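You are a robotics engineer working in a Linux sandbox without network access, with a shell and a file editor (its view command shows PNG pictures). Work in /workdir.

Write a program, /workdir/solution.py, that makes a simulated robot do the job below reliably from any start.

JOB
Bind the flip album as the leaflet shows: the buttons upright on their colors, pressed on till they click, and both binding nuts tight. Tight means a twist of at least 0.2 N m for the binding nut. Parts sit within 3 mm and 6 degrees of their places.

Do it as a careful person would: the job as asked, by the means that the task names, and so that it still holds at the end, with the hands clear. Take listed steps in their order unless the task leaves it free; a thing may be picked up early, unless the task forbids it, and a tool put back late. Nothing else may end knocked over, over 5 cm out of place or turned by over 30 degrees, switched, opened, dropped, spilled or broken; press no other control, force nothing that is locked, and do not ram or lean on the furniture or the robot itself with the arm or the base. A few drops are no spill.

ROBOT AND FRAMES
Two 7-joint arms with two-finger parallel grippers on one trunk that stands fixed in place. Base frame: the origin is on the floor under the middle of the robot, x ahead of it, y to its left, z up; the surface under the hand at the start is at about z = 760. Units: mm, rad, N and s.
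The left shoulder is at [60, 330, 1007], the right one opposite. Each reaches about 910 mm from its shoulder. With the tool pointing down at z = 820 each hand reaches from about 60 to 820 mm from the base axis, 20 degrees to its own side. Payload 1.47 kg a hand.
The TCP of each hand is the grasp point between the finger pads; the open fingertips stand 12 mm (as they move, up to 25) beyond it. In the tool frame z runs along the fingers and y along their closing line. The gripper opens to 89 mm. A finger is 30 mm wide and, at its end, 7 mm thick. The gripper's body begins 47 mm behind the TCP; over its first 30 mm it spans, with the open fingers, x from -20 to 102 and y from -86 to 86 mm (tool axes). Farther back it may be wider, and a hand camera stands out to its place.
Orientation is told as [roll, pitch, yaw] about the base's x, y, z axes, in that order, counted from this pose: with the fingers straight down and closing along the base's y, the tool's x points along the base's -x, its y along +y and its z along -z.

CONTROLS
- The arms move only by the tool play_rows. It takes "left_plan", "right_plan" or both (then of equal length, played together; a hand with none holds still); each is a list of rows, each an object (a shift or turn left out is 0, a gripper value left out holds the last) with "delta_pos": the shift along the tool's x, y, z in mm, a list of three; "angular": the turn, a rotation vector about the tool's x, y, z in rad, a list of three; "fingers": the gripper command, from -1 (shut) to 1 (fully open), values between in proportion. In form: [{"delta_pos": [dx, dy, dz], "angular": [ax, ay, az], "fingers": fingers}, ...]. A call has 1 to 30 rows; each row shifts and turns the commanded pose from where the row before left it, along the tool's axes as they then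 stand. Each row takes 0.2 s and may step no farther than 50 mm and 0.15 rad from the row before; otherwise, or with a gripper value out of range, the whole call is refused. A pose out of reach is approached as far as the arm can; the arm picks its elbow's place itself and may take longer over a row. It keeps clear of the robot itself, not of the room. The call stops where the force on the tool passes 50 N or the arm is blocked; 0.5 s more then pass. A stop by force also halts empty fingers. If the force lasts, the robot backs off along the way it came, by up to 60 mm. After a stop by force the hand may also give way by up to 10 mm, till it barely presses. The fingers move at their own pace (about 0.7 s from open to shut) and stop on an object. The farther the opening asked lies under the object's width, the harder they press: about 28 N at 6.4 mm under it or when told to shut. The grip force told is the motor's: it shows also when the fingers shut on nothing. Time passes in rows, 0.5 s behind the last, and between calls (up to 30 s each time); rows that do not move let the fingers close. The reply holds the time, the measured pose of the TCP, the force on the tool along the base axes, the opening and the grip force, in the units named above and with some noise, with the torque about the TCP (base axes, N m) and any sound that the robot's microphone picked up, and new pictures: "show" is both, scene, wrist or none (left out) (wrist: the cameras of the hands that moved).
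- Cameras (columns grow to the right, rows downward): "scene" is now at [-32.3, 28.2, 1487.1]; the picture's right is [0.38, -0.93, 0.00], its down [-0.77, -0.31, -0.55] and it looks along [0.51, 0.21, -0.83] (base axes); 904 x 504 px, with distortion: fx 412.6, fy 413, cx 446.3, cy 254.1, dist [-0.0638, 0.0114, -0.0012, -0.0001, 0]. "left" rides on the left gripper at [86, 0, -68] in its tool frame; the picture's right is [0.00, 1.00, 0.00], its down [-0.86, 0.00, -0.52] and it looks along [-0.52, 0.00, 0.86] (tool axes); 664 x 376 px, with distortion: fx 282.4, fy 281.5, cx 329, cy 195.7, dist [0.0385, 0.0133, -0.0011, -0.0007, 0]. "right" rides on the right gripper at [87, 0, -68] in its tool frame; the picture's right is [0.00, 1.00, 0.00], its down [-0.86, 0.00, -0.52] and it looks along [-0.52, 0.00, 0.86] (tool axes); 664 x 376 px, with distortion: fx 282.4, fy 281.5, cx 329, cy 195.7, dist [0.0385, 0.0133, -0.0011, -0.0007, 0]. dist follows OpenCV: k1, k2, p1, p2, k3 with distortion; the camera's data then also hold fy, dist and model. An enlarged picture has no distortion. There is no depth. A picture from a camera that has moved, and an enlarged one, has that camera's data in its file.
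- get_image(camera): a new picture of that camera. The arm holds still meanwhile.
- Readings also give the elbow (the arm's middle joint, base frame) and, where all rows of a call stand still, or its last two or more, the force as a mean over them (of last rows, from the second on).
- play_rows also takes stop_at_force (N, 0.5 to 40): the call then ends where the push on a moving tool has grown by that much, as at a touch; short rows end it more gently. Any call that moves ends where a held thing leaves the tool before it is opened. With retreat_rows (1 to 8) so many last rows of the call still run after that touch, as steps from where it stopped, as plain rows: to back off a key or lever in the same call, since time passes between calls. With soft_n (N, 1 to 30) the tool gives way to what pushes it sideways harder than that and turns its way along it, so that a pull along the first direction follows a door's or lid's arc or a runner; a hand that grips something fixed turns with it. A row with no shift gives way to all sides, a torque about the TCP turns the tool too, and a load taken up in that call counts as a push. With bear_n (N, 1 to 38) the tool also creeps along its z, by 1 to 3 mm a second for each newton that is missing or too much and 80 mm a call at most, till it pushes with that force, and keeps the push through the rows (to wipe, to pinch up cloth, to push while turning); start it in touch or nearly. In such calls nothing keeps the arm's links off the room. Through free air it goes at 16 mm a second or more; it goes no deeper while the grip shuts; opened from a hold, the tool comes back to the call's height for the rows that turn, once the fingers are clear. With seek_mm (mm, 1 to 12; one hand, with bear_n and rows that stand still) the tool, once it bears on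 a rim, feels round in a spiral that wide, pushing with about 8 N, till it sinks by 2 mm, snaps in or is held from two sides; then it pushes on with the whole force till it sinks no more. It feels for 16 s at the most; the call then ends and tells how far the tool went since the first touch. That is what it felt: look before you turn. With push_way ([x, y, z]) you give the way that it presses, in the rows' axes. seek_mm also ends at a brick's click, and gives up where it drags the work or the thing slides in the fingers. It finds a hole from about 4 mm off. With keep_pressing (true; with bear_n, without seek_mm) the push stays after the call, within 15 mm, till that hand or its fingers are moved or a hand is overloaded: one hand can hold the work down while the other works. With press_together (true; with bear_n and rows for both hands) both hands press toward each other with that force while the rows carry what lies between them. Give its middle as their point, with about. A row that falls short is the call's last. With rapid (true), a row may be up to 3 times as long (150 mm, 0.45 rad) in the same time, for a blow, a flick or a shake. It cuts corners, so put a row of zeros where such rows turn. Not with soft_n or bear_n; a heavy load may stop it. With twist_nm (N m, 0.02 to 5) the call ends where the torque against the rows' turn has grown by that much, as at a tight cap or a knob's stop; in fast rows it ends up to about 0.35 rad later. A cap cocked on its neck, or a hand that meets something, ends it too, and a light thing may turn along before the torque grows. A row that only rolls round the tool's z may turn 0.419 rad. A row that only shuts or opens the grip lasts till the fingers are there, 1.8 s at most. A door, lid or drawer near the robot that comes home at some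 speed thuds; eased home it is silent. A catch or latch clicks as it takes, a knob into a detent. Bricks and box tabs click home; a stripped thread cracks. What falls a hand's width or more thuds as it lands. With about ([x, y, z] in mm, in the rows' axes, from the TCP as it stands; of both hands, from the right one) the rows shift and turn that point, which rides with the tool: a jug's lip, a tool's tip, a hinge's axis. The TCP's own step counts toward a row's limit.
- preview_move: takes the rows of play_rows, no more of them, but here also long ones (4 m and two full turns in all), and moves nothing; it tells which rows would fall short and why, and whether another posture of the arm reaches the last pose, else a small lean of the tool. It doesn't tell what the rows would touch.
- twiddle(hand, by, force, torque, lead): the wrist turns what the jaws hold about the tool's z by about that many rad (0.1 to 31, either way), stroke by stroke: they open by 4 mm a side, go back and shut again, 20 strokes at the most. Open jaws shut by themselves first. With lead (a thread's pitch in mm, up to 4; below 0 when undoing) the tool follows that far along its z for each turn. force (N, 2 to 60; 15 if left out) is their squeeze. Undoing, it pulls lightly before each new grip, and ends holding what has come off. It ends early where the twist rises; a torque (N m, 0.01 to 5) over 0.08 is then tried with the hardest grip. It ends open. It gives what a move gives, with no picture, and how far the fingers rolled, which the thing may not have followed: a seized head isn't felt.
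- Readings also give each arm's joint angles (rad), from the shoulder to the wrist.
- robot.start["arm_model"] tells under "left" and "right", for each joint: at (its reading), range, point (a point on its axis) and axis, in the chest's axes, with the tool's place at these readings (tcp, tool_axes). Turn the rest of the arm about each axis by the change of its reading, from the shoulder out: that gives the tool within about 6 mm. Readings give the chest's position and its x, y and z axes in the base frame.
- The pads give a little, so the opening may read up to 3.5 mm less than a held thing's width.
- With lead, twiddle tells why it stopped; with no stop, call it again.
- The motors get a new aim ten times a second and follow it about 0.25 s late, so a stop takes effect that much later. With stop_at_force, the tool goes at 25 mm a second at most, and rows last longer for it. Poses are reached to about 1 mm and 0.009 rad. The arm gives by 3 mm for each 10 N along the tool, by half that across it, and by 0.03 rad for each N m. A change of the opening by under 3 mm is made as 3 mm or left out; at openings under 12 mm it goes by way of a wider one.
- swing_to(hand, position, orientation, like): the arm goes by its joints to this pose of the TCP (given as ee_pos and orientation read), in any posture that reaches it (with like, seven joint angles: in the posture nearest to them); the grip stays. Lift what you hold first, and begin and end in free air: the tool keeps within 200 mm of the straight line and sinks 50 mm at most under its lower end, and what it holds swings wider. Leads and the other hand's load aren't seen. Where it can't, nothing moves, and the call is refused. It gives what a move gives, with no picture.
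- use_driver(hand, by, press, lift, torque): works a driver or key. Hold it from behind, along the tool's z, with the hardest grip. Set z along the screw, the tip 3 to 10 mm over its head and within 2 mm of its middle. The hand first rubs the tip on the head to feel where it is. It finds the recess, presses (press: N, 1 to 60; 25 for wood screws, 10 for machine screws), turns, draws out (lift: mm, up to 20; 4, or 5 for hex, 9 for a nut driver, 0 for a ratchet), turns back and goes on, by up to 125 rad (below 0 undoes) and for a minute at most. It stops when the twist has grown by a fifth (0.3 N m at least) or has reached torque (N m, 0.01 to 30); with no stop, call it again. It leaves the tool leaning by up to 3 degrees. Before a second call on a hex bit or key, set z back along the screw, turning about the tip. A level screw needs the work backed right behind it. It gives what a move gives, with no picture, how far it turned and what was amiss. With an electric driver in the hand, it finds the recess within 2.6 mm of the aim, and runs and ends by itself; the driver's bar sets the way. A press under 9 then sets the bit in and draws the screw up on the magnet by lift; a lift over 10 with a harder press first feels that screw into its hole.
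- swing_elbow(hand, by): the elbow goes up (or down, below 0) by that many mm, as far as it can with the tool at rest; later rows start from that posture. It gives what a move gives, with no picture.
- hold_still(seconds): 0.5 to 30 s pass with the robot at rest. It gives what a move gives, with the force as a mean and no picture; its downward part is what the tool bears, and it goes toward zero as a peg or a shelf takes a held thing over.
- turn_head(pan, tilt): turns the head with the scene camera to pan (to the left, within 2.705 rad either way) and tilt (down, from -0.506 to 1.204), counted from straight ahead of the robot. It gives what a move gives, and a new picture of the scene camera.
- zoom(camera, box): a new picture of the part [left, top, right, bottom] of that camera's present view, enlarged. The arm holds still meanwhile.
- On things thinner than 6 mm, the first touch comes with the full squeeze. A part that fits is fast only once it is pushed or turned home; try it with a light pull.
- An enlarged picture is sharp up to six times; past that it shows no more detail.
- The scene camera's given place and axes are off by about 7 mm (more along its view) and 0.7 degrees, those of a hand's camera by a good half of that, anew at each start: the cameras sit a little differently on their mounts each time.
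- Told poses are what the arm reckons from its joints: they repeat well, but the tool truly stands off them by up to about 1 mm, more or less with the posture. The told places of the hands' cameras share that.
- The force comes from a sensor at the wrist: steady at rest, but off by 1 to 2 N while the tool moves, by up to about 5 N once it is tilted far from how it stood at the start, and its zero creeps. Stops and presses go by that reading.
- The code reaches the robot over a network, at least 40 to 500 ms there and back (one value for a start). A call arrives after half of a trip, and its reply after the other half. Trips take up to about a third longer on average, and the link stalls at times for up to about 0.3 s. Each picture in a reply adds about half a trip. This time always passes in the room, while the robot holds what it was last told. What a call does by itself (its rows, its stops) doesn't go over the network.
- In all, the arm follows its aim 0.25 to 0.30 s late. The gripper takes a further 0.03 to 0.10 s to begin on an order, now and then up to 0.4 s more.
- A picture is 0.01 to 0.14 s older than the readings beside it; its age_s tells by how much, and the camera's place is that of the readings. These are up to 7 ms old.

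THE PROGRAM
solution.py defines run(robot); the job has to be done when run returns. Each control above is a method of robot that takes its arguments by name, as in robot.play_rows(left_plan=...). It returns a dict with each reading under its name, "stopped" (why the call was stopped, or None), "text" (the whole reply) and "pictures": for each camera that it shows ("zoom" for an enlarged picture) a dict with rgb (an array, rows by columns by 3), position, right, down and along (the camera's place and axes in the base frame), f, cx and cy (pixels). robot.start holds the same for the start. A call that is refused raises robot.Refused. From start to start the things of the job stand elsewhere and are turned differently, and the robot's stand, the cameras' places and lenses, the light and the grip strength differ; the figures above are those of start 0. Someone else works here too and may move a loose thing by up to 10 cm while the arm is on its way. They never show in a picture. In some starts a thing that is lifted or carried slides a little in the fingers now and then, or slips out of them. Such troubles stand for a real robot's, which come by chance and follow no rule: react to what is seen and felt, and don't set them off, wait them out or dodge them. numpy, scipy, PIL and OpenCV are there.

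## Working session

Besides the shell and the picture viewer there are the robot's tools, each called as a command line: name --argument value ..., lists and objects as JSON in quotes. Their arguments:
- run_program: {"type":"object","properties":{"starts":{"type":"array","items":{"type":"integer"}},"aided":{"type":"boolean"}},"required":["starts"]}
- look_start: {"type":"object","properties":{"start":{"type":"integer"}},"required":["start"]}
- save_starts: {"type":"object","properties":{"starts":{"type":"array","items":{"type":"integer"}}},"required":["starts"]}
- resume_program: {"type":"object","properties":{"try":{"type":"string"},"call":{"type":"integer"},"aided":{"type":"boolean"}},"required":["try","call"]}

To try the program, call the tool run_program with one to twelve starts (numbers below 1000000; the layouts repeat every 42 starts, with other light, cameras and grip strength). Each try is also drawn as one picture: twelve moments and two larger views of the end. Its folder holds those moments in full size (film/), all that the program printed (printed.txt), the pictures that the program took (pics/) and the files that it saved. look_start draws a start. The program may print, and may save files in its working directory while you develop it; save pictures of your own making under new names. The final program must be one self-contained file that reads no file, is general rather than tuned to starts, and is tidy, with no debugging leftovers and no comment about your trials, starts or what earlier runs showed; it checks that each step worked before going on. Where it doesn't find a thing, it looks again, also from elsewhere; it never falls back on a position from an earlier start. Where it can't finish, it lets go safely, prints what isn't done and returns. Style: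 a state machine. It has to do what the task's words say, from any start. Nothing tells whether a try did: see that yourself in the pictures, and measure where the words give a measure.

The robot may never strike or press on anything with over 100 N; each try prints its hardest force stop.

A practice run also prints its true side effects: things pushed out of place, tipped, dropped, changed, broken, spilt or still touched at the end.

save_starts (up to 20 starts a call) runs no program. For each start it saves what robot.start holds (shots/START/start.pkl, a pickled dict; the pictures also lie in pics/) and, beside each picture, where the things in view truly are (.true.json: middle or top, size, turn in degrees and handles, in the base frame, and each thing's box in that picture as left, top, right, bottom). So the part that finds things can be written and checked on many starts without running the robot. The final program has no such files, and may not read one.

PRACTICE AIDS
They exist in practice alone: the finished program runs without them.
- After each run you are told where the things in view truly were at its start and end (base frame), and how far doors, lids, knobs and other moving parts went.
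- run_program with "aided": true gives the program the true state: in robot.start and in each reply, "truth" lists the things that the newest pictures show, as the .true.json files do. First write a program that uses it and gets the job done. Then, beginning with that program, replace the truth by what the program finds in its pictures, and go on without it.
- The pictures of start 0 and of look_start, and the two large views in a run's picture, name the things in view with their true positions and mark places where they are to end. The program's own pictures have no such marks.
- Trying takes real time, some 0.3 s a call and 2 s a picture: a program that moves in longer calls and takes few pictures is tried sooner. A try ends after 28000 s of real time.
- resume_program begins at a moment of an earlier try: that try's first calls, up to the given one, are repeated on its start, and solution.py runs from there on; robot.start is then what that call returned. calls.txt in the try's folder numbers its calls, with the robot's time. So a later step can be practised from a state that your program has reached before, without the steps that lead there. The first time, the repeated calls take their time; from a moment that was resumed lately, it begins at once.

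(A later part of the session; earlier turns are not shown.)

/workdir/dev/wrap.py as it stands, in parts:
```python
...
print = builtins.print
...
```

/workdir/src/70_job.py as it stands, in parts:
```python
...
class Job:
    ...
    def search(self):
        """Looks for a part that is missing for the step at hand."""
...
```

```bash
cd /workdir; cat src/50_hand* src/60_plan*
```

```text
# ---------------------------------------------------------------- the robot

def fingertip(opening):
    """How far the fingertips stand beyond the TCP."""
    return np.sqrt(55 ** 2 - (opening / 2 - 9) ** 2) - 30.04


def finger_command(opening):
    return float(np.clip(2 * opening / FULL_OPENING - 1, -1, 1))


def finger_outline(opening):
    """The fingers' edges that the hand camera sees, in the tool frame."""
    z, edges = fingertip(opening) - 0.18 * ((opening - 20) / 69) ** 2, []
    for s in (-1, 1):
        y = s * (opening / 2 + 0.06)
        edges += [line((14.6, y + s * 2.5, z - 0.33), (14.6, y + s * 6, z - 0.33), 0.5),
                  line((16, y + s * 6.85, z - 3), (16, y + s * 6.85, z - 13), 0.7),
                  line((-11, y, z - 0.53), (11, y, z - 0.53), 1.0),
                  line((-14.86, y, z - 6), (-14.86, y, z - 32), 1.0),
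                  line((7.66, y + s * 13.87, z - 5.19), (7.66, y + s * 13.87, z - 14.19), 0.7),
                  line((7.66, y + s * 8, z - 3.19), (7.66, y + s * 10.5, z - 3.19), 0.4)]
    return joined(*edges)


@lru_cache(None)
def gripper_body(width, opening):
    """Points on the gripper's underside, in the tool frame, as it goes from opening to width."""
    z, inner, outer = fingertip(width), width / 2, opening / 2
    side = np.vstack([
        lattice(span(-15.5, 15.5, 2.5), span(inner + 0.5, outer + 6.8, 2.5), [z]),
        lattice([-15.5, 15.5], [inner + 0.5, outer + 6.8], span(z - 4, z - 40, 4)),
        lattice(span(-8, 8, 4), [outer + 10.5, outer + 14], [z - 5]),
        *(lattice(span(-15, 15, 5), span(outer + near, outer + far, 5), [z - rise])
          for near, far, rise in ((0, 20, 41), (20, 32, 50), (32, 53, 60)))])
    return np.vstack([side, side * (1, -1, 1), lattice(span(-28, 28, 6), span(-54, 54, 6), [-47]),
                      lattice(span(30, 104, 6), span(-30, 30, 6), [-55]),
                      lattice([-50, 50, 104], [-50, 50], [-100])])


def tool_at(place, yaw, lean=(0, 0, 0)):
    return pose(place, lean) @ level(0, 0, 0, yaw) @ DOWN


def heading(tool):
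    return yaw_of(tool @ DOWN)


def screwing(tool, axis, by, step):
    """The tool's poses as it turns a nut down an upright post through this point."""
    return [pose(axis - UP * turn * THREAD_PITCH / (2 * np.pi), (0, 0, -turn)) @ pose(-axis) @ tool
            for turn in span(0, by, step)[1:]]


class Link:
    """The robot's controls; keeps the latest readings and the sounds heard."""

    def __init__(self, robot):
        self.robot, self.now = robot, dict(robot.start)
        self.lenses = dict(robot.start['pictures'])
        self.heard = ''

    def call(self, control, **arguments):
        try:
            reply = getattr(self.robot, control)(**arguments)
        except self.robot.Refused as refusal:
            raise Setback(f'{control} was refused: {refusal}') from refusal
        self.now.update(reply)
        self.heard += str(reply.get('heard') or '')
        return reply

    def zoom(self, camera, camera_pose, points):
        """An enlarged picture of the part of a camera's view that holds these points."""
        lens = self.lenses[camera]
        size = np.array(lens['rgb'].shape[1::-1])
        d = moved(np.linalg.inv(camera_pose), points)
        ray = np.clip(d[:, :2] / np.maximum(d[:, 2:], 1.0), -1.5, 1.5)
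        uv = ray * (1 + lens['dist'][0] * (ray * ray).sum(1, keepdims=True)) * lens['f'] + (lens['cx'], lens['cy'])
        extent = size * np.clip((np.ptp(uv, axis=0) / size).max(), 1 / 6, 1)
        corner = np.clip((uv.min(0) + uv.max(0) - extent) / 2, 0, size - extent)
        return self.call('zoom', camera=camera, box=[int(v) for v in (*corner, *(corner + extent))])['pictures']['zoom']


Load = namedtuple('Load', 'kind pose width')  # a held part, with its pose in the tool frame


class Hand:
    """One arm with its gripper and camera."""

    def __init__(self, link, name):
        self.link, self.name = link, name
        self.side = 1 if name == 'left' else -1
        self.shoulder = SHOULDER * (1, self.side, 1)
        self.mount = pose(CAMERA_PLACE, (0, -CAMERA_TILT, 0)) @ level(0, 0, 0, np.pi / 2)
        self.calibrated = False
        self.aim = self.pose    # where the tool should stand, given what it was last told
        self.load, self.lost = None, False

    def reading(self, name):
        return self.link.now[f'{self.name}_{name}']

    @property
    def pose(self):
        return pose(self.reading('ee_pos'), Rotation.from_euler('xyz', self.reading('orientation')).as_rotvec()) @ DOWN

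    @property
    def opening(self):
        return self.reading('gripper_width')

    @property
    def push(self):
        return self.reading('ft_force')[2]

    @property
    def twist(self):
        return self.reading('torque')[2]

    @property
    def wound(self):
        """Whether the shoulder has turned round toward the end of its range."""
        return abs(self.reading('joint angles')[0]) > 2

    @property
    def carried(self):
        return Part(self.load.kind, self.pose @ self.load.pose)

    def body(self, opening=None):
        """Points on the gripper, as it goes to that opening, and on its load, in the tool frame."""
        points = gripper_body(*sorted((round(self.opening), round(opening or self.opening))))
        return np.vstack([points, moved(self.load.pose, self.load.kind.body[::5])]) if self.load else points

    def fingertips(self):
        """Points on the ends of the fingers."""
        points = self.body()
        return moved(self.pose, points[points[:, 2] > points[:, 2].max() - 1])

    def bearing(self, tool):
        wrist = moved(tool, (0, 0, -WRIST_LENGTH)) - self.shoulder
        return np.arctan2(wrist[1], wrist[0])

    def roll(self, tool):
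        """Where the last joint stands in its range at this pose, counted like the yaw."""
        return wrapped(heading(tool) + np.pi - self.bearing(tool))

    def present_roll(self):
        joint = self.side * self.reading('joint angles')[6]
        return joint + wrapped(self.roll(self.pose) - joint)

    def reaches(self, tool):
        wrist = (moved(tool, (0, 0, -WRIST_LENGTH)) - self.shoulder) @ tool[:3, :3]
        return (np.hypot(np.hypot(*wrist[:2]) - SHOULDER_OFFSET, wrist[2]) <= ARM_LENGTH
                and abs(self.roll(tool)) <= MAX_ROLL)

    def rest_pose(self):
        place = PARK * (1, self.side, 1)
        return tool_at(place, np.clip(self.present_roll(), -2, 2) - np.pi + self.bearing(tool_at(place, 0)))

    def way(self, goal, step):
        """Poses on the straight way to goal; the hand turns the way round that its last joint allows."""
        start = self.aim
        turn = wrapped(heading(goal) - heading(start))
        if abs(turn) > 0.3:
            turn = self.roll(goal) - self.present_roll() + wrapped(self.bearing(goal) - self.bearing(start))
        shift, lean = goal[:3, 3] - start[:3, 3], lean_of(start @ DOWN)
        tip = lean_of(goal @ DOWN) - lean
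        n = int(max(np.linalg.norm(shift) / step, (abs(turn) + np.linalg.norm(tip)) / 0.14)) + 1
        return [tool_at(start[:3, 3] + t * shift, heading(start) + t * turn, lean + t * tip)
                for t in np.arange(1, n + 1) / n]

    def play(self, poses, opening=None, **limit):
        """Moves through the poses, or up to a limit of the force; returns whether it met that."""
        rows, last = [], self.aim
        for goal in poses:
            jump = goal[:3, 3] - last[:3, 3]
            for share in np.linspace(1, 0, int(np.linalg.norm(jump) / 45) + 2)[1:]:
                reached = shifted(goal, -share * jump)
                step, last = np.linalg.inv(last) @ reached, reached
                rows.append({'delta_pos': step[:3, 3].tolist(), 'angular': turn_of(step).tolist()})
        if opening is not None:
            rows[0]['fingers'] = finger_command(opening)
        for first in range(0, len(rows), 30):
            stopped = self.link.call('play_rows', **{f'{self.name}_plan': rows[first:first + 30]}, **limit)['stopped']
            self.aim = self.pose
            if self.load and not self.holds(self.load.width):
                kind, self.load, self.lost = self.load.kind, None, True
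                raise Setback(f'the {kind.name} slipped out of the fingers')
            if stopped and limit and 'force' in stopped:
                return True
            if stopped:
                raise Setback(stopped)
        miss = np.linalg.inv(last) @ self.pose
        if np.linalg.norm(miss[:3, 3]) > 15:
            raise Setback(f'the {self.name} arm fell short')
        if np.linalg.norm(miss[:3, 3]) < 2.5 and np.linalg.norm(turn_of(miss)) < 0.02:
            self.aim = last @ pose(0.4 * miss[:3, 3], 0.3 * turn_of(miss))
        return False

    def go(self, goal, step=25.0, **limit):
        return self.play(self.way(goal, step), **limit)

    def travel(self, goal, relief, opening=None):
        """Goes over everything in the way, and ends at goal or as far over it as keeps it clear."""
        if self.reading('joint angles')[1] < LOW_ELBOW:
            self.link.call('swing_elbow', hand=self.name, by=200)
        body = self.body(opening)
        poses = [shifted(T, -relief.board[:3, 0] * relief.overreach(moved(T, body)))
                 for T in (self.aim, *self.way(goal, 25.0))]
        lifts = [max(0, CLEARANCE - relief.room(points, 8), LOWEST_TRAVEL - points[:, 2].min())
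                 for points in (moved(T, body) for T in poses)]
        lifts = np.array(lifts) + [T[2, 3] for T in poses]
        ridge = np.minimum(np.maximum.accumulate(lifts), np.maximum.accumulate(lifts[::-1])[::-1])
        ridge[:-1] = np.maximum(ridge[:-1], ridge[1:])
        self.play([raised(T, z - T[2, 3]) for T, z in zip(poses, ridge)], opening)

    def approach(self, goal, up, heights, touch=TOUCH):
        """Comes down along up toward goal, righting itself at each of these heights, till it touches
        something. Returns the height at which it ends."""
        free = self.push
        for height in heights:
            ahead = (self.pose[:3, 3] - goal[:3, 3]) @ up - height
            touched = self.go(shifted(goal, height * up), np.clip(ahead / 8, 0.7, 5.0), stop_at_force=touch)
            if touched or self.push - free > touch / 2:
                break
        return (self.pose[:3, 3] - goal[:3, 3]) @ up

    def ease(self):
        """Backs off till the hand no longer presses down."""
        for _ in range(3):
            if self.push > TOUCH:
                self.go(raised(self.aim, GIVE * (self.push - 1)))

    def grip(self, opening):
        self.link.call('play_rows', **{f'{self.name}_plan': [{'fingers': finger_command(opening)}]})

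    def twiddle(self, by):
        """Turns a nut down stroke by stroke, by so many rad or till it meets its seat."""
        self.link.call('twiddle', hand=self.name, by=by, torque=0.08, lead=THREAD_PITCH)
        self.aim = self.pose

    def wrench(self, axis, width):
        """Turns a nut with the hardest grip, a little at a time, till it resists enough or turns out to run
        free. Returns the greatest twist felt."""
        free, twists = self.twist, [0.0]
        self.grip(0)
        for tool in screwing(self.aim, axis, 1.5, 0.08) if self.holds(width) else ():
            self.play([tool])
            twists.append(self.twist - free)
            if twists[-1] > NUT_TWIST or (len(twists) > 4 and max(twists) < 0.05):
                break
        return max(twists)

    def holds(self, width):
        return width - 4 < self.opening < width + 4

    def release(self):
        """Lets go of the load, and returns it as it lies."""
        part, width = self.carried, self.load.width
        self.load = None
        self.grip(width + RELEASE)
        return part

    def sighting_poses(self, tools, points, room):
        """Those of the tool's poses at which the camera sees these points with so much room past the hand."""
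        body = cKDTree(self.body())
        for tool in tools:
            ahead = moved(np.linalg.inv(tool @ self.mount), points)
            rays = moved(self.mount, np.linspace(0.3 * ahead, ahead, 40))
            if np.all(np.abs(ahead[:, :2]) < np.multiply((1.0, 0.55), ahead[:, 2:])) and body.query(rays)[0].min() > room:
                yield tool

    def view(self, points, margin):
        """An enlarged picture of these points, with a margin round them."""
        corners = np.vstack([points + side for side in ring(margin, 8)])
        picture = self.link.zoom(self.name, self.pose @ self.mount, corners)
        return View(picture, self.pose @ self.mount)

    def view_past(self, points, margin):
        """The same of things beyond the hand: what the fingers and their load hide is left out."""
        view, y, z = self.view(points, margin), self.opening / 2, fingertip(self.opening)
        finger = np.vstack([lattice([-15.5, 16.5], [y, y + 7.5], [z, z - 50]), lattice([-8, 8], [y + 15], [z - 3, z - 50])])
        for side in (-1, 1):
            view.hide(moved(self.pose, finger * (1, side, 1)))
        if self.load:
            view.hide(self.carried.body)
        return view

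    def calibrate(self):
        """Finds how the camera truly sits on the hand from the look of the fingers."""
        views = []
        for opening in (FULL_OPENING, 50, 20):
            self.grip(opening)
            outline = finger_outline(self.opening)
            views.append(self.view(moved(self.pose, outline[0]), 12))
            views[-1].outline, views[-1].camera = outline, self.mount
        seen, score = refine(views, lambda view, _: view.outline, np.eye(4), (4, 4, 4, 0.005, 0.005, 0.005),
                             (8, 7, 6, 4, 2.5, 1.5, 0.8, 0.5))
        if score < 0.6:
            raise Setback(f'the {self.name} camera does not show its fingers clearly')
        self.mount, self.calibrated = np.linalg.inv(seen) @ self.mount, True


# ---------------------------------------------------------------- planning

Grasp = namedtuple('Grasp', 'hand tool width gap')    # the tool's pose is in the part's frame
Plan = namedtuple('Plan', 'part grasp goal binds')    # binds: the goal is the part's place in the album
PITCHES = (0, *(sign * pitch for pitch in (0.08, 0.18, 0.3, 0.45, 0.6, 0.75) for sign in (1, -1)))
APPROACHES = ((12, 3, 0.0), (6, 1, 1.5))              # the opening over the width, the room round it, a penalty


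@lru_cache(None)
def grips(kind):
    """All ways to hold a kind of part: the tool's poses in the part's frame, the widths and the penalties."""
    ways = [(level(*hold.centre, turn) @ DOWN @ pose(turn=(0, pitch, 0)) @ level(offset, 0, depth - fingertip(hold.width)),
             hold.width, hold.cost + 1.5 * abs(pitch) + 0.3 * (hold.depths[0] - depth) + abs(offset) / 16)
            for hold in kind.holds
            for turn, pitch, depth, offset in product(hold.headings, PITCHES, hold.depths, hold.offsets)]
    return [np.array(column) for column in zip(*ways)]


def tool_tilt(tools):
    return np.arccos(np.clip(-tools[..., 2, 2], -1, 1))


class Planner:
    """Finds ways to move one part. The first of the hands is preferred; so are closing lines other than
    the shunned ones."""

    def __init__(self, bench, hands, shunned, part, ignoring=()):
        self.bench, self.hands, self.shunned, self.part = bench, hands, shunned, part
        self.relief = bench.relief(without=[part, *ignoring])

    def room(self, grasp, T, gap, margin):
        """How far the gripper stays over everything when it holds the part at T."""
        tool = T @ grasp.tool
        if not (grasp.hand.reaches(tool) and grasp.hand.reaches(raised(tool, 60))):
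            return -np.inf
        return self.relief.room(moved(tool, gripper_body(grasp.width, grasp.width + gap)), margin)

    def grasps(self, T, makeshift, most_pitch=np.inf):
        """The proper or the makeshift grasps by which the part can be picked up at T, best first."""
        tools, widths, costs = grips(self.part.kind)
        placed = T @ tools
        usable = np.flatnonzero(((costs >= MAKESHIFT) == makeshift) & (tool_tilt(tools) <= most_pitch + 0.001)
                                & (tool_tilt(placed) <= MOST_TOOL_TILT))
        costs = costs + 2.5 * tool_tilt(placed) + sum(1.5 * (np.abs(placed[:, :3, 1] @ line) > 0.9) for line in self.shunned)
        totals = costs[usable, None, None] + np.array([0, 0.5])[:, None] + [cost for _, _, cost in APPROACHES]
        for k, hand, approach in zip(*np.unravel_index(np.argsort(totals, axis=None, kind='stable'), totals.shape)):
            gap, margin, _ = APPROACHES[approach]
            grasp = Grasp(self.hands[hand], tools[usable[k]], widths[usable[k]], gap)
            if self.room(grasp, T, gap, margin) >= 0.2:
                yield grasp

    def fits(self, grasp, seat):
        """Whether the part, held like that, can be brought to this pose in the album."""
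        kind = self.part.kind
        return self.room(grasp, seat, 1, kind.seat_margin) >= -kind.seat_drop

    def direct(self, T, makeshift=False):
        """A plan that takes the part from T straight into the album."""
        kind = self.part.kind
        seats = [self.bench.seat().pose @ level(0, 0, 0, turn) for turn in kind.seat_turns]
        for grasp in self.grasps(T, makeshift, kind.seat_tilt):
            best_roll = MAX_ROLL if kind is NUT else grasp.hand.roll(T @ grasp.tool) / 2
            for seat in sorted(seats, key=lambda seat: abs(grasp.hand.roll(seat @ grasp.tool) - best_roll)):
                if self.fits(grasp, seat):
                    return Plan(self.part, grasp, seat, True)
        return None

    def free_spots(self):
        """Level poses on the bare board: the roomy ones first, and of those the ones near the album."""
        kind, board = self.part.kind, self.bench.board
        body, spots = kind.body[::23], []
        for x, y, _ in lattice(span(-90, 90, 10), span(-360, 360, 15), [0]):
            for turn in ALL_ROUND[::2]:
                spot = level(x, y, kind.depth, turn)
                if np.all(np.abs(moved(spot, body)[:, :2]) < np.array(BOARD_HALF) - 20):
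                    margins = [m for m in (8, 20, 30) if self.relief.room(moved(board @ spot, body), m) > -0.5]
                    if margins:
                        spots.append((np.hypot(x, y) - 6 * margins[-1], board @ spot))
                    elif kind.round:
                        break
        return [spot for _, spot in sorted(spots, key=lambda spot: spot[0])]

    def relay(self, grasps, onward=True):
        """A plan that sets the part down on a free spot; with onward, on one from where it can be bound."""
        grasps = [*islice((grasp for grasp in grasps if MOST_DROP + self.part.kind.depth + moved(
            grasp.tool, gripper_body(grasp.width, grasp.width + RELEASE))[:, 2].min() > 0.1), 12)]
        verdicts = {}
        for grasp, (index, spot) in product(grasps, enumerate(self.free_spots() if grasps else [])):
            room = self.room(grasp, spot, RELEASE, 4)
            if room >= -MOST_DROP and abs(grasp.hand.roll(spot @ grasp.tool)) < 2:
                if onward and index not in verdicts and len(verdicts) < 40:
                    verdicts[index] = self.direct(spot) or self.part.kind.depth < 4 and self.direct(spot, True)
                if not onward or verdicts.get(index):
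                    return Plan(self.part, grasp, raised(spot, max(0, -room)), False)
        return None


def viewpoints(hand, relief, target, first_heading, distance):
    """Poses from which a hand's camera has a clear view of a point, best first."""
    outward = np.cross((0, 0, 1), hand.shoulder - target)
    for tilt, turn in product((0, 0.2, 0.4, 0.6), sorted(wrapped(ALL_ROUND), key=abs)):
        tool = tool_at(target, first_heading + turn, tilt * outward / np.linalg.norm(outward)) @ level(-20, 0, -distance)
        sight = np.linspace(target, (tool @ hand.mount)[:3, 3], 80)[6:]
        if (hand.reaches(tool) and relief.room(sight, 3) > 0
                and relief.room(moved(tool, gripper_body(LOOKING_OPENING, LOOKING_OPENING)), 8) >= CLEARANCE):
            yield tool
```

```bash
cd /workdir; cat src/70_job*; cat dev/wrap.py; cat dev/ed.py dev/lg.sh dev/exp_nut.py
```

```text
# ---------------------------------------------------------------- the job

TILES = (-315, -105, 105, 315)


class Job:
    """The state machine. Each state returns the next one, or raises a Setback, which leads to recover."""

    def __init__(self, robot):
        self.link = Link(robot)
        self.hands = [Hand(self.link, 'left'), Hand(self.link, 'right')]  # the hand at work comes first
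        self.bench = self.part = self.plan = None
        self.begin_step()

    @property
    def hand(self):
        return self.hands[0]

    def run(self):
        state = self.survey
        while state:
            try:
                state = state()
            except Setback as setback:
                print(f'Setback: {setback}.')
                self.setbacks += 1
                state = self.recover if self.setbacks <= MAX_SETBACKS else self.give_up

    # ------------------------------------------------------------ states

    def survey(self):
        """Finds the board and the parts with the head camera."""
        for hand in self.hands:
            hand.go(hand.rest_pose(), 40.0)
        views, board = self.head_views()
        self.bench = Bench(levelled(board, BOARD_Z))
        for sighting in sightings(self.head_charts(views, board), self.bench.wanted(), self.bench.bound()):
            _, part, view = sighting
            if len(part.kind.riser):
                self.bench.risers.append(Part(part.kind, view.slid(levelled(part.pose), RISER_Z + part.kind.depth)))
                self.bench.loose.append(self.bench.risers[-1])
            else:
                self.bench.loose.append(settled(sighting, self.bench.relief(), 15))
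        return self.register

    def register(self):
        """Measures the album with a hand camera, and moves all that the head has found to match."""
        bench = self.bench
        sheet = bench.top_sheet()
        score, seen, view = measure(self.inspect(sheet, 30, np.pi / 2 + self.setbacks, 130), sheet, 20, sheet.kind.yaws(0.07))
        if score < sheet.kind.least_score:
            raise Setback('the album does not show clearly')
        bench.move(view.slid(levelled(seen.pose), sheet.pose[2, 3]) @ np.linalg.inv(sheet.pose))
        bench.registered = True
        return self.choose

    def choose(self):
        """Plans how to get a part for the step at hand into the album."""
        bench = self.bench
        if bench.done == len(STEPS):
            return self.finish
        seat = bench.seat()
        parts = [part for part in bench.loose if part.kind is seat.kind]
        if not parts:
            return self.search
        parts.sort(key=lambda part: (not part.seen_by, apart(part.pose, seat.pose)))
        self.plan = next(filter(None, self.plans(parts)), None)
        self.part = self.plan.part if self.plan else parts[0]
        if self.plan:
            return self.pick if self.plan.grasp.hand in self.part.seen_by else self.look
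        if bench.clutter:
            bench.clutter = []
            return self.choose
        if self.part.seen_by:
            self.doubt(self.part)
            raise Setback(f'there is no way to pick up the {seat.kind.name}')
        return self.look

    def look(self):
        """Measures the chosen part from near by, with the hand that is to pick it up."""
        part, first = self.part, heading(self.hand.pose)
        if self.plan:
            self.employ(self.plan.grasp.hand)
            first = heading(part.pose @ self.plan.grasp.tool)
        meant, yaws = self.hand, part.kind.yaws(np.pi if part.kind.round else 0.12)
        for turn in (0, np.pi / 2):
            sighting = measure(self.inspect(part, 22, first + turn), part, 12, yaws)
            if sighting.score >= part.kind.least_score:
                self.bench.update(part, sighting)
                self.bench.clutter.append(find_clutter(sighting.view, self.bench, part))
                part.seen_by += [meant, self.hand]
                return self.choose
        self.doubt(part)
        raise Setback(f'the {part.kind.name} is not where it was seen')

    def pick(self):
        part, grasp = self.plan.part, self.plan.grasp
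        self.employ(grasp.hand)
        hand, seen, up = self.hand, shifted(part.pose, part.offset), part.pose[:3, 2]
        tool = seen @ grasp.tool
        for other in self.bench.loose:
            other.seen_by = []
        hand.travel(shifted(tool, 30 * up), self.bench.relief(), grasp.width + grasp.gap)
        if hand.approach(tool, up, (22, 12, 0)) > 2.5:
            self.bench.clutter.append(hand.fingertips())
            raise Setback(f'the fingers met something over the {part.kind.name}')
        hand.ease()
        before = hand.pose
        hand.grip(grasp.width - SQUEEZE)
        if not hand.holds(grasp.width) or (hand.pose[:3, 3] - before[:3, 3]) @ up > 2:
            hand.grip(grasp.width + grasp.gap)
            self.shunned.append(tool[:3, 1])
            raise Setback(f'the fingers did not get hold of the {part.kind.name}')
        held = np.linalg.inv(hand.pose) @ seen
        centring = (np.linalg.inv(grasp.tool) - held)[1, 3]
        hand.load = Load(part.kind, shifted(held, (0, centring, 0)), grasp.width)
        self.bench.loose.remove(part)
        hand.go(shifted(hand.aim, 12 * up), 6.0)
        return self.carry

    def carry(self):
        """Brings the part over its free spot, or over the album to where the marks show past it."""
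        hand, bench, relief = self.hand, self.bench, self.bench.relief()
        tool = self.plan.goal @ self.plan.grasp.tool
        if not self.plan.binds:
            hand.travel(raised(tool, 20), relief)
            return self.set_down
        tool = raised(tool, ALBUM_Z + POST_HEIGHT + CLEARANCE + hand.load.kind.depth - self.plan.goal[2, 3])
        marks = np.vstack([moved(mark, ring(FIELD_RADIUS, 8) if hand.load.kind in BUTTONS else [(0, 0, 0), (0, 0, -THREAD_LENGTH)])
                           for mark in bench.marks()])
        around = (shifted(tool, aside) for radius in span(0, 100, 5) for aside in ring(radius, 12))
        around = (T for T in around if hand.reaches(T) and not relief.overreach(moved(T, hand.body())))
        hand.travel(next(hand.sighting_poses(around, marks, 7 + min(self.setbacks, 5)), tool), relief)
        return self.align

    def unload(self):
        """Plans to set down the part that the hand holds."""
        planner = Planner(self.bench, self.hands, [], self.hand.carried)
        self.plan = planner.relay([self.plan.grasp]) or planner.relay([self.plan.grasp], onward=False)
        if self.plan is None:
            raise Setback('there is no free spot')
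        return self.carry

    def set_down(self):
        hand = self.hand
        hand.approach(self.plan.goal @ self.plan.grasp.tool, UP, (6, -3))
        hand.ease()
        part = hand.release()
        self.bench.loose.append(Part(part.kind, levelled(part.pose, BOARD_Z + part.kind.depth)))
        self.withdraw()
        return self.choose

    def align(self):
        """Measures how the part sits in the fingers, and where the album stands."""
        hand, kind = self.hand, self.hand.load.kind
        seen = measure_load(hand)
        if seen is not None:
            hand.load = hand.load._replace(pose=np.linalg.inv(hand.pose) @ seen)
        self.plan = self.plan._replace(grasp=self.plan.grasp._replace(tool=np.linalg.inv(hand.load.pose)))
        if tool_tilt(self.plan.grasp.tool) > kind.seat_tilt + 0.15:
            return self.unload
        self.bench.album = find_album(hand, self.bench, 15 if self.setbacks > self.misses else 6)
        return self.insert

    def insert(self):
        """Lowers the part onto the posts or its peg till it rests."""
        hand, kind = self.hand, self.hand.load.kind
        seat = self.bench.seat().pose
        turn = min(kind.seat_turns, key=lambda turn: abs(wrapped(yaw_of(hand.carried.pose) - yaw_of(seat) - turn)))
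        tool = seat @ level(0, 0, 0, turn) @ self.plan.grasp.tool
        if self.misses > 1:
            tool = shifted(tool, ring(1.0, 5)[2 * self.misses % 5])
        entry, rest = kind.heights(STEPS[self.bench.done].seat)
        hand.go(raised(tool, hand.pose[2, 3] - tool[2, 3]), 12.0)
        self.placing = True
        height = hand.approach(tool, UP, (entry + 6, entry + 2.5, max(entry - 5, rest - 2)))
        if height > max(entry - 3, rest + 1.5) or (kind is NUT and height < rest - 1.7):
            self.misses += 1
            raise Setback(f'the {kind.name} did not go on')
        return self.press if kind in BUTTONS else self.start_nut if kind is NUT else self.slide

    def slide(self):
        """Leads the part down the posts, joggling it where it catches."""
        hand = self.hand
        home = raised(hand.aim, self.bench.seat().pose[2, 3] - hand.carried.pose[2, 3])
        height, width = hand.pose[2, 3] - home[2, 3], hand.load.width
        lowest = max(0, -self.bench.relief().room(moved(home, gripper_body(width, width))))
        for aside, force in zip([np.zeros(3)] * 2 + ring(0.7, 3), (TOUCH + 1, 6, 6, 6, PUSH)):
            if height > lowest + 3.5:
                height = hand.approach(shifted(home, aside), UP, [h for h in (3, -2) if h < height - 1], force)
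        hand.ease()
        return self.let_go

    def press(self):
        """Presses the button on till it clicks."""
        self.press_down()
        return self.let_go

    def push(self):
        """Pushes a part that isn't quite home down with the fingertips."""
        hand, bench, seat = self.hand, self.bench, self.bench.seat()
        spot = moved(seat.pose, seat.kind.holes).mean(0) if len(seat.kind.holes) else seat.pose[:3, 3]
        tools = [tool_at(spot + UP * fingertip(10), yaw_of(bench.album) + turn) for turn in ACROSS]
        tool = min(tools, key=lambda tool: abs(hand.roll(tool)) + 9 * (not hand.reaches(tool)))
        hand.travel(raised(tool, ALBUM_Z + POST_HEIGHT + CLEARANCE - spot[2]), bench.relief(plus=[seat]), 10)
        if seat.kind in BUTTONS:
            if hand.approach(tool, UP, (10, -1)) > -0.5:
                self.press_down()
        else:
            hand.approach(tool, UP, (4, -2), PUSH)
        self.withdraw()
        return self.check

    def start_nut(self):
        """Turns the nut about its post as far as the wrist goes, so that the thread takes it."""
        hand = self.hand
        hand.play(screwing(hand.aim, hand.carried.pose[:3, 3], hand.present_roll() + MAX_ROLL - 0.5, 0.14))
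        hand.release()
        return self.tighten

    def tighten(self):
        """Runs the nut down with the fingertips, then turns it with the hardest grip till the twist is enough."""
        hand, seat, width = self.hand, self.bench.seat().pose, 2 * NUT.radius
        tool = tool_at(seat[:3, 3] + UP * (fingertip(width) - 7), hand.bearing(hand.pose) - np.pi)
        hand.travel(raised(tool, 25), self.bench.relief(plus=[Part(NUT, raised(seat, 7))]), width + 12)
        if hand.approach(tool, UP, (0,)) > 3:
            raise Setback('the fingers do not get round the nut')
        for _ in range(3):
            hand.twiddle(NUT_RUN)
            hand.grip(width + 12)
            hand.go(tool)
            self.fast = hand.wrench(seat[:3, 3], width) >= LEAST_TWIST
            hand.grip(width + 12)
            if self.fast:
                break
            hand.go(tool)
        self.withdraw()
        return self.check

    def let_go(self):
        self.hand.release()
        self.withdraw()
        return self.check

    def check(self):
        """Looks whether the part sits in its place, and helps it there if it is on its way."""
        bench, kind = self.bench, self.bench.seat().kind
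        _, rest = kind.heights(STEPS[bench.done].seat)
        started = False
        for turn in (0, np.pi / 2, -np.pi / 2):
            view = self.inspect(bench.seat(), 12, heading(self.hand.pose) + turn)
            seat = bench.seat()
            higher = [raised(seat.pose, height) for height in span(0, rest, 3.5)[1:]]
            score, seen, _ = measure(view, seat, 4, kind.yaws(0.2 if kind.round else 0.05), higher)
            miss = np.linalg.inv(seat.pose) @ seen.pose
            if score >= kind.least_score - 0.15 and apart(seat.pose, seen.pose) < 4:
                started = True
                if abs(miss[2, 3]) < kind.leeway and tilt_of(miss) < 0.1 and (self.fast or not rest):
                    bench.done, bench.clutter = bench.done + 1, []
                    self.begin_step()
                    return self.choose
        if self.helps < 2 and (started or not (rest or self.helps)):
            self.helps += 1
            return self.tighten if kind is NUT else self.push
        if not (started and kind is NUT):
            self.placing, self.fast, self.helps, self.last_seen = False, False, 0, seat.pose
        raise Setback(f'the {kind.name} is not in its place')

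    def search(self):
        """Looks for a part that is missing for the step at hand."""
        bench, kind = self.bench, self.bench.seat().kind
        known = sum(part.kind is kind for part in bench.loose)
        for charts in self.prospects():
            missing = bench.wanted() - Counter(part.kind for part in bench.loose)
            for sighting in sightings(charts, missing, bench.bound() + bench.loose):
                bench.loose.append(settled(sighting, bench.relief(), 8))
            if sum(part.kind is kind for part in bench.loose) > known:
                self.last_seen = None
                return self.choose
        self.last_seen = None
        self.setbacks += 3
        raise Setback(f'the {kind.name} is nowhere to be seen')

    def recover(self):
        """Lifts the hand clear and takes the job up again."""
        if self.bench is None:
            return self.survey
        hand = self.hand
        if hand.lost:
            self.last_seen, hand.lost = hand.pose, False
        self.withdraw()
        if hand.wound:
            self.park()
        if hand.load:
            self.placing = False
            return self.carry if self.plan else self.unload
        if not self.bench.registered:
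            return self.register
        return self.check if self.placing else self.choose if self.last_seen is None else self.search

    def give_up(self):
        """Sets down what the hand holds, and tells what is left undone."""
        try:
            if self.bench:
                self.withdraw()
                if self.hand.load:
                    for state in (self.unload, self.carry, self.set_down):
                        state()
                self.park()
        except Setback as setback:
            print(f'Setback: {setback}.')
        print('Not done:', ', '.join(step.kind.name for step in STEPS[self.bench.done if self.bench else 0:]))

    def finish(self):
        self.park()
        print('The album is bound.')

    # ------------------------------------------------------------ what the states share

    def begin_step(self):
        self.setbacks = self.misses = self.helps = 0
        self.shunned = []       # closing lines along which a grasp has failed
        self.placing = False    # whether the part may be in the album by now
        self.fast = False       # whether the button has been pressed on, or the nut turned tight
        self.last_seen = None   # where to search first for a part that has gone missing

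    def plans(self, parts):
        """Plans for these parts, the simplest first; the last resort is to move a neighbour out of the way."""
        planners = [Planner(self.bench, self.hands, self.shunned, part) for part in parts]
        for makeshift in (False, True):
            yield from (planner.direct(planner.part.pose, makeshift) for planner in planners)
            yield from (planner.relay(planner.grasps(planner.part.pose, makeshift)) for planner in planners)
        part = parts[0]
        if part.seen_by and not any(planners[0].grasps(part.pose, False)):
            for other in sorted(self.bench.loose, key=lambda other: apart(part.pose, other.pose))[1:4]:
                if any(Planner(self.bench, self.hands, [], part, [other]).grasps(part.pose, False)):
                    planner = Planner(self.bench, self.hands, self.shunned, other)
                    yield planner.relay(planner.grasps(other.pose, False), onward=False)

    def press_down(self):
        """Presses straight down till something clicks or the push is as hard as a button can need."""
        hand, lowest = self.hand, self.bench.seat().pose[2, 3] + fingertip(self.hand.opening) - 12
        self.link.heard = ''
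        for _ in range(4):
            hard = hand.go(raised(hand.aim, -8), 0.8, stop_at_force=PRESS - hand.push) or hand.push > PRESS - 5
            self.fast = 'snap' in self.link.heard or (hard and self.helps > 0)
            if hard or self.fast or hand.pose[2, 3] < lowest:
                break
        hand.ease()

    def doubt(self, part):
        """Forgets a part, so that it is searched for anew."""
        self.last_seen = part.pose
        self.bench.loose.remove(part)

    def withdraw(self):
        """Lifts the hand straight up till it and its load are over everything near."""
        hand = self.hand
        room = self.bench.relief().room(moved(hand.pose, hand.body()), 8)
        if room < 2 * CLEARANCE:
            hand.go(raised(hand.aim, min(2 * CLEARANCE - room, 70)), 8.0)

    def park(self):
        if apart(self.hand.pose, self.hand.rest_pose()) > 20:
            self.hand.travel(self.hand.rest_pose(), self.bench.relief())

    def employ(self, hand):
        """Puts a hand to work while the other one rests."""
        if hand is not self.hand:
            self.park()
            self.hands.reverse()
            self.bench.album = levelled(self.bench.album, ALBUM_Z)  # each arm reckons heights a little differently
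        if not hand.calibrated:
            place = moved(self.bench.board, (-30, np.clip(hand.shoulder[1] - self.bench.board[1, 3], -250, 0), 130))
            hand.travel(tool_at(place, hand.side * np.pi / 2 + 0.2 * self.setbacks), self.bench.relief())
            hand.calibrate()

    def inspect(self, part, margin, first_heading, distance=110):
        """A view of a part from near by, with the hand at work if that gets there."""
        relief = self.bench.relief(without=[part])
        for hand in list(self.hands):
            tool = next(viewpoints(hand, relief, part.body.max(0)[2] * UP + part.pose[:3, 3] * (1, 1, 0), first_heading, distance), None)
            if tool is not None:
                self.employ(hand)
                hand.travel(tool, self.bench.relief(plus=[part]), LOOKING_OPENING)
                return hand.view_past(part.body[::7], margin)
        raise Setback(f'no hand gets a view of the {part.kind.name}')

    def head_views(self):
        """Enlarged pictures along the board, and the board's pose as the head camera has it."""
        for turn in (None, (0.0, 0.95), (0.4, 0.95), (-0.4, 0.95)):
            reply = self.link.call('turn_head', pan=turn[0], tilt=turn[1]) if turn else self.link.call('get_image', camera='scene')
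            wide = View(reply['pictures']['scene'])
            board = find_board(wide)
            if board is not None:
                views = [View(self.link.zoom('scene', wide.camera, moved(board, lattice([-150, 160], [y - 150, y + 150], [0]))))
                         for y in TILES]
                return views, fit_board(views, board)
        raise Setback('the board is not in sight')

    def head_charts(self, views, board):
        relief = self.bench.relief(without=self.bench.loose)
        for view in views:
            view.camera = self.bench.board @ np.linalg.inv(board) @ view.camera
        return [Chart(view, relief, (0, y), (160, 175)) for view, y in zip(views, TILES)]

    def hand_chart(self, x, y, first_heading):
        bench = self.bench
        view = self.inspect(Part(WASHER, bench.board @ level(x, y, 70)), 70, first_heading, 120)
        return Chart(view, bench.relief(without=bench.loose), (x, y), (170, 170))

    def prospects(self):
        """Charts to search in: round the last known place, from the head, and all along the board."""
        first_heading = np.pi / 2 + np.pi * self.setbacks
        if self.last_seen is not None:
            x, y, _ = moved(np.linalg.inv(self.bench.board), self.last_seen[:3, 3])
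            yield [self.hand_chart(np.clip(x, -60, 60), np.clip(y, -400, 400), first_heading)]
        self.park()
        yield self.head_charts(*self.head_views())
        for y in span(-360, 360, 120):
            yield [self.hand_chart(0, y, first_heading)]


def run(robot):
    Job(robot).run()


# ================================================================ development wrapper
import pickle, time, traceback, builtins
print = builtins.print
np.set_printoptions(precision=2, suppress=True, linewidth=220)
_log = open('log.txt', 'w')
_job = None
_views = []
def log(*a):
    builtins.print(f"{_job.link.now['t']:7.1f}", *a, file=_log, flush=True)
def desc(T): return f'{T[:3,3]} yaw {np.degrees(yaw_of(T)):.1f} lean {np.round(np.degrees(lean_of(T)[:2]),1)}'
def truth_of(part):
    n = part.kind.name
    tt = [t for t in (_job.link.now.get('truth') or []) if t['name'].split()[0] == n.split()[0] or n in t['name']]
    if not tt: return ''
    c = part.middle + (part.pose[:3, 2] * 3 if 'page' in n else part.pose[:3, 2] * 2.2 if 'cover' in n else 0)
    t = min(tt, key=lambda t: np.linalg.norm(c - t['centre']))
    return f"| err {c - t['centre']} true yaw {t['yaw']} tilt {t['tilt']}"
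def keep(tag, view, kind, T):
    _views.append(dict(tag=tag, t=_job.link.now['t'], jpg=cv2.imencode('.png', view.rgb)[1], camera=view.camera, f=view.f, centre=view.centre,
                       hidden=cv2.imencode('.png', view.hidden)[1], kind=kind, T=T, done=_job.bench.done, album=_job.bench.album, truth=_job.link.now.get('truth'), tool=_job.hand.pose, opening=_job.hand.opening))
_measure, _find_album, _sightings, _find_mark = measure, find_album, sightings, find_mark
_quiet = [False]
def measure(view, part, *a, **k):
    s = _measure(view, part, *a, **k)
    if not _quiet[0]:
        d = np.linalg.inv(part.pose) @ s.part.pose
        log(f'   measure#{len(_views)}', part.kind.name, f'{s.score:.2f}', 'shift', s.part.pose[:3, 3] - part.pose[:3, 3], f'turn {np.degrees(turn_of(d))}', desc(s.part.pose), truth_of(s.part))
        keep('measure', view, part.kind.name, (part.pose, s.part.pose))
    return s
def find_mark(hand, outline, T, *within):
    global locate
    l0 = locate
    def l1(view, *a, **k):
        o = l0(view, *a, **k)
        log(f'   mark#{len(_views)} {o[1]:.2f} shift', o[0][:3, 3] - T[:3, 3]); keep('mark', view, outline.__name__, (T, o[0])); return o
    locate = l1
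    try: return _find_mark(hand, outline, T, *within)
    finally: locate = l0
def find_album(hand, bench, within):
    T = _find_album(hand, bench, within)
    log('   album shift', T[:3, 3] - bench.album[:3, 3], desc(T))
    return T
_refine = refine
def refine(views, outline, T, spread, reaches):
    o = _refine(views, outline, T, spread, reaches)
    if tuple(reaches) == (0.8, 0.5, 0.3):
        k = _job.hand.load.kind
        log(f'   holes#{len(_views)} {o[1]:.2f} shift', o[0][:3, 3] - T[:3, 3], 'turn', np.degrees(turn_of(np.linalg.inv(T) @ o[0])), truth_of(Part(k, o[0])))
        for v in views: keep('holes', v, k.name, (T, o[0]))
    return o
def sightings(charts, wanted, known):
    _quiet[0] = True
    try: out = _sightings(charts, wanted, known)
    finally: _quiet[0] = False
    log(f'   sightings#{len(_views)}', len(out), 'of', sum(wanted.values()), 'missing', [k.name for k in wanted - Counter(s.part.kind for s in out)])
    for s in out:
        if len(out) < 6 or s.part.kind.round: log('      ', s.part.kind.name, f'{s.score:.2f}', desc(np.linalg.inv(_job.bench.board) @ s.part.pose))
    for c in charts: keep('chart', c.view, 'chart', (c.relief.board, c.frame))
    return out
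def run(robot):
    global _job, print
    job = _job = Job(robot)
    call = job.link.call
    ncalls = [0]
    def logged(control, **k):
        r = call(control, **k); ncalls[0] += 1
        h = next((n for n in ('left', 'right') if n + '_plan' in k or k.get('hand') == n), None)
        if h:
            log(f'      c{ncalls[0]}', control[:4], h[0], len(k.get(h + '_plan', [])), k.get('stop_at_force', k.get('twist_nm', '')), np.array(r[h + '_ee_pos']), np.array(r[h + '_orientation']), 'F', np.array(r[h + '_ft_force']), 'w', r[h + '_gripper_width'], r[h + '_grasp_force'],
                r.get('heard') or '', f"q {np.round(r[h + '_joint angles'][:3], 1)}" if len(k.get(h + '_plan', [])) > 10 or control == 'swing_elbow' else '', f"Tz {r[h + '_torque'][2]}" if job.bench and job.bench.done > 15 else '', r.get('fingers rolled', ''), (r['stopped'] or '')[:110])
        return r
    job.link.call = logged
    def traced(name):
        f = getattr(job, name)
        def g():
            log(name.upper(), f'step {job.bench.done if job.bench else -1} (after call {ncalls[0]})')
            t0 = time.process_time()
            try: nxt = f()
            except Setback as e:
                log('!! SETBACK', e); raise
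            if name == 'choose' and job.plan and job.bench.done < 18:
                p = job.plan; g_ = p.grasp
                log('   plan', p.part.kind.name, g_.hand.name, 'binds' if p.binds else 'RELAY', 'gap', g_.gap, 'w', g_.width, 'G', desc(g_.tool @ DOWN), 'tool', desc(p.part.pose @ g_.tool @ DOWN), 'goal', desc(p.goal), f'cpu {time.process_time()-t0:.1f}')
            if name == 'calibrate': pass
            return nxt
        return g
    for name in 'survey register choose look pick carry unload slide set_down align insert press push start_nut tighten let_go check search recover give_up finish'.split():
        if hasattr(job, name): setattr(job, name, traced(name))
    print_ = print
    print = lambda *a: None if str(a[0]).startswith('Setback') else print_(*a)
    try: job.run()
    except Exception:
        log(traceback.format_exc()); print(traceback.format_exc()[-600:])
    log('END', job.bench and job.bench.done)
    pickle.dump(_views, open('views.pkl', 'wb'))
def sub(f,a,b,n=1):
    f='/workdir/src/'+f if '/' not in f else f
    s=open(f).read(); assert a in s,(f,a); open(f,'w').write(s.replace(a,b) if n==0 else s.replace(a,b,n))
def between(f,a,b,new):
    f='/workdir/src/'+f if '/' not in f else f
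    s=open(f).read(); i=s.index(a); j=s.index(b,i) if b else len(s); open(f,'w').write(s[:i]+new+s[j:])
#!/bin/bash
# lg.sh run t0 t1 [width]
awk -v a=$2 -v b=$3 '$1>=a && $1<=b' /workdir/runs/$1/log.txt | sed 's/  */ /g; s/\[ /[/g; s/ \]/]/g; s/stopped in row \([0-9]*\) ([a-z]* hand): the force on the tool changed.*/TOUCH r\1/; s/ play / /; s/ (after call/ (c/' | cut -c1-${4:-190}

# ---- experiment: nuts only
_reg = Job.register
def _register(self):
    nxt = _reg(self); self.bench.done = 16; return nxt
Job.register = _register
def nut_yaw(self, tag=''):
    hand, seat = self.hand, self.bench.seat()
    _quiet[0] = True
    v = hand.view_past(seat.body[::7], 6)
    s = measure(v, seat, 3, NUT.yaws(0.2), [raised(seat.pose, h) for h in (1.5,)])
    _quiet[0] = False
    tr = [(t['yaw'], t['centre']) for t in (self.link.now.get('truth') or []) if 'nut' in t['name'] and np.hypot(*(np.array(t['centre'][:2]) - seat.pose[:2, 3])) < 10]
    log('   NUT', tag, f'{s.score:.2f} yaw15 {np.degrees(yaw_of(s.part.pose)) % 15:.1f} z {s.part.pose[2,3]:.1f} tool {np.degrees(heading(hand.pose)):.1f} Tz {hand.reading("torque")[2]}', tr)
def _tighten(self):
    hand, seat, width = self.hand, self.bench.seat().pose, 2 * NUT.radius
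    tool = tool_at(seat[:3, 3] + UP * (fingertip(width) - 7), hand.bearing(hand.pose) - np.pi)
    hand.travel(raised(tool, 25), self.bench.relief(plus=[Part(NUT, raised(seat, 7))]), width + 12)
    hand.approach(tool, UP, (0,))
    def back():
        hand.grip(width + 12); hand.go(tool)
    for _ in range(3):
        r = self.link.call('twiddle', hand=hand.name, by=18, torque=0.08, lead=1.0); hand.aim = hand.pose
        log(r['text'][:900].replace('\n', ' | '))
        back()
        if r['stopped']: break
    nut_yaw(self, 'seated')
    if self.bench.done == 16:
        for stroke in range(2):
            hand.grip(0)
            for T in screwing(hand.aim, seat[:3, 3], 1.2 if not stroke else 0.5, 0.1 if not stroke else 0.05):
                hand.play([T]); nut_yaw(self, 'slow')
            back(); nut_yaw(self, 'after slow')
        for lim, step in ((0.2, 0.06), (0.24, 0.06), (0.28, 0.06), (0.4, 0.06), (0.4, 0.15), (0.4, 0.4)):
            hand.grip(0)
            hand.play(screwing(hand.aim, seat[:3, 3], 1.2, step), twist_nm=lim)
            back(); nut_yaw(self, f'after {lim} {step}')
    else:
        for lim in (0.15, 0.2, 0.25, 0.3, 0.4):
            r = self.link.call('twiddle', hand=hand.name, by=3, torque=lim, lead=1.0, force=60); hand.aim = hand.pose
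            back(); nut_yaw(self, f'after twiddle {lim}')
    hand.grip(0)
    for k in range(1, 9):
        hand.play([pose(seat[:3, 3], (0, 0, 0.04)) @ pose(-seat[:3, 3]) @ hand.aim]); nut_yaw(self, 'undo')
    back()
    self.fast = True
    self.withdraw()
    return self.check
Job.tighten = _tighten
```

```bash
cd /workdir; cat dev/exp_reach.py; ls runs | tail -12; for s in 13 17 4 49; do echo == $s; grep -E " q \[" runs/033_start$s/log.txt | sed 's/  */ /g; s/\[ /[/g' | awk '{print}' | python3 -c "
import sys,re
prev={}
for l in sys.stdin:
    m=re.search(r'^\s*(\S+) (c\d+) (\w+) (\w) (\d+) +\[([^\]]*)\] \[([^\]]*)\].* q \[([^\]]*)\]',l)
    if not m: continue
    q=[float(v) for v in m.group(8).split()]
    h=m.group(4); s=(m.group(1),m.group(3),h,[round(float(v)) for v in m.group(6).split()],q)
    if h in prev and (abs(q[0])>2)!=(abs(prev[h][-1][-1][0])>2): print(*prev[h][-2:],'->',s)
    prev.setdefault(h,[]).append(s)
" | head -8; done
```

```text
def run(robot):
    link = Link(robot)
    L, R = Hand(link, 'left'), Hand(link, 'right')
    np.set_printoptions(precision=2, suppress=True, linewidth=200)
    def show(h, tag): print(tag, f"{link.now['t']:.0f}", np.array(h.reading('ee_pos')).round(), 'q', np.array(h.reading('joint angles')), 'elbow', np.array(h.reading('elbow')).round(), 'roll', round(h.roll(h.pose), 2))
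    def rest(h, like):
        h.go(raised(h.aim, 1000 - h.aim[2, 3]), 40.0)
        h.go(h.rest_pose(), 40.0); show(h, '  parked')
        link.call('swing_to', hand=h.name, position=h.reading('ee_pos'), orientation=h.reading('orientation'), like=[*like, h.reading('joint angles')[6]])
        h.aim = h.pose
    show(L, 'start')
    rest(L, (0.0, -0.7, -0.45, 2.18, -0.3, 1.5)); show(L, 'swung')
    link.call('swing_elbow', hand='left', by=200); show(L, 'elbow up')
    for x, y, yaw in ((693, 16, 0.09), (650, 450, 2.0), (400, 0, 3.0), (600, 100, -2), (420, 500, 1.5), (690, 200, 0.6)):
        try:
            L.go(tool_at((x, y, 920), yaw, (0, -0.15, 0))); show(L, 'at')
        except Setback as e: print(e); show(L, 'at')
        rest(L, (0.0, -0.7, -0.45, 2.18, -0.3, 1.5)); show(L, '  swung')
029_start1
030_start7
031_start7
032_start7
033_start11
033_start12
033_start13
033_start17
033_start3
033_start4
033_start49
033_start6
== 13
('417.8', 'play', 'l', [578, 158, 861], [-0.3, 0.5, 0.7]) ('442.4', 'play', 'l', [330, 540, 1060], [-0.9, -0.5, 0.2]) -> ('485.8', 'play', 'l', [614, -84, 884], [-2.1, -1.1, 2.2])
('644.4', 'swin', 'l', [624, -21, 887], [-2.2, -0.9, 2.5]) ('656.6', 'swin', 'l', [634, -39, 805], [-2.5, -0.9, 3.0]) -> ('712.9', 'play', 'l', [480, -189, 886], [-1.9, -0.9, 2.4])
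('656.6', 'swin', 'l', [634, -39, 805], [-2.5, -0.9, 3.0]) ('712.9', 'play', 'l', [480, -189, 886], [-1.9, -0.9, 2.4]) -> ('714.6', 'swin', 'l', [480, -189, 887], [-2.2, -0.8, 3.0])
('712.9', 'play', 'l', [480, -189, 886], [-1.9, -0.9, 2.4]) ('714.6', 'swin', 'l', [480, -189, 887], [-2.2, -0.8, 3.0]) -> ('726.8', 'swin', 'l', [482, -187, 799], [-1.9, -0.8, 2.8])
('714.6', 'swin', 'l', [480, -189, 887], [-2.2, -0.8, 3.0]) ('726.8', 'swin', 'l', [482, -187, 799], [-1.9, -0.8, 2.8]) -> ('730.8', 'play', 'l', [613, 78, 874], [-2.2, -0.6, 2.4])
('906.4', 'play', 'l', [645, 169, 867], [-2.3, -0.7, 2.4]) ('913.1', 'play', 'l', [645, 169, 885], [-2.1, -0.8, 2.1]) -> ('981.9', 'play', 'l', [644, 170, 859], [-2.0, -1.1, 1.9])
('981.9', 'play', 'l', [644, 170, 859], [-2.0, -1.1, 1.9]) ('1069.3', 'play', 'l', [645, 169, 860], [-2.0, -1.0, 1.9]) -> ('1103.0', 'swin', 'l', [645, 168, 871], [-2.7, -0.6, 2.9])
('1343.5', 'swin', 'l', [645, 109, 956], [-2.5, -0.6, 2.8]) ('1348.8', 'play', 'l', [329, 540, 1060], [-2.7, 0.8, 2.4]) -> ('1357.4', 'play', 'l', [574, -133, 948], [-2.0, -0.6, 2.7])
== 17
('167.7', 'play', 'r', [670, -221, 891], [-0.1, 0.6, 0.3]) ('189.0', 'play', 'r', [607, 54, 869], [-0.0, 0.9, 0.9]) -> ('217.0', 'play', 'r', [330, -540, 1060], [-2.5, 0.9, 2.3])
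('319.1', 'swin', 'r', [644, 77, 848], [-2.4, -1.0, 2.8]) ('323.1', 'swin', 'r', [627, 48, 906], [-2.2, -0.7, 2.6]) -> ('329.0', 'play', 'r', [572, -66, 893], [-1.8, -0.8, 2.0])
('323.1', 'swin', 'r', [627, 48, 906], [-2.2, -0.7, 2.6]) ('329.0', 'play', 'r', [572, -66, 893], [-1.8, -0.8, 2.0]) -> ('331.8', 'swin', 'r', [572, -66, 893], [-2.4, -0.4, 2.9])
== 4
('368.8', 'play', 'l', [534, 252, 868], [-0.2, 0.2, 0.3]) ('477.9', 'play', 'l', [561, 254, 873], [-0.1, 0.1, 0.3]) -> ('576.6', 'play', 'l', [331, 541, 1059], [-2.4, 1.0, 2.3])
('477.9', 'play', 'l', [561, 254, 873], [-0.1, 0.1, 0.3]) ('576.6', 'play', 'l', [331, 541, 1059], [-2.4, 1.0, 2.3]) -> ('639.9', 'play', 'l', [404, 278, 888], [-1.6, 1.0, 1.9])
== 49
('771.2', 'play', 'r', [580, -49, 870], [0.1, 0.6, 0.5]) ('794.4', 'play', 'r', [689, -6, 898], [-0.1, 1.0, 1.0]) -> ('801.8', 'play', 'r', [330, -540, 1059], [-2.5, 0.9, 2.3])
```

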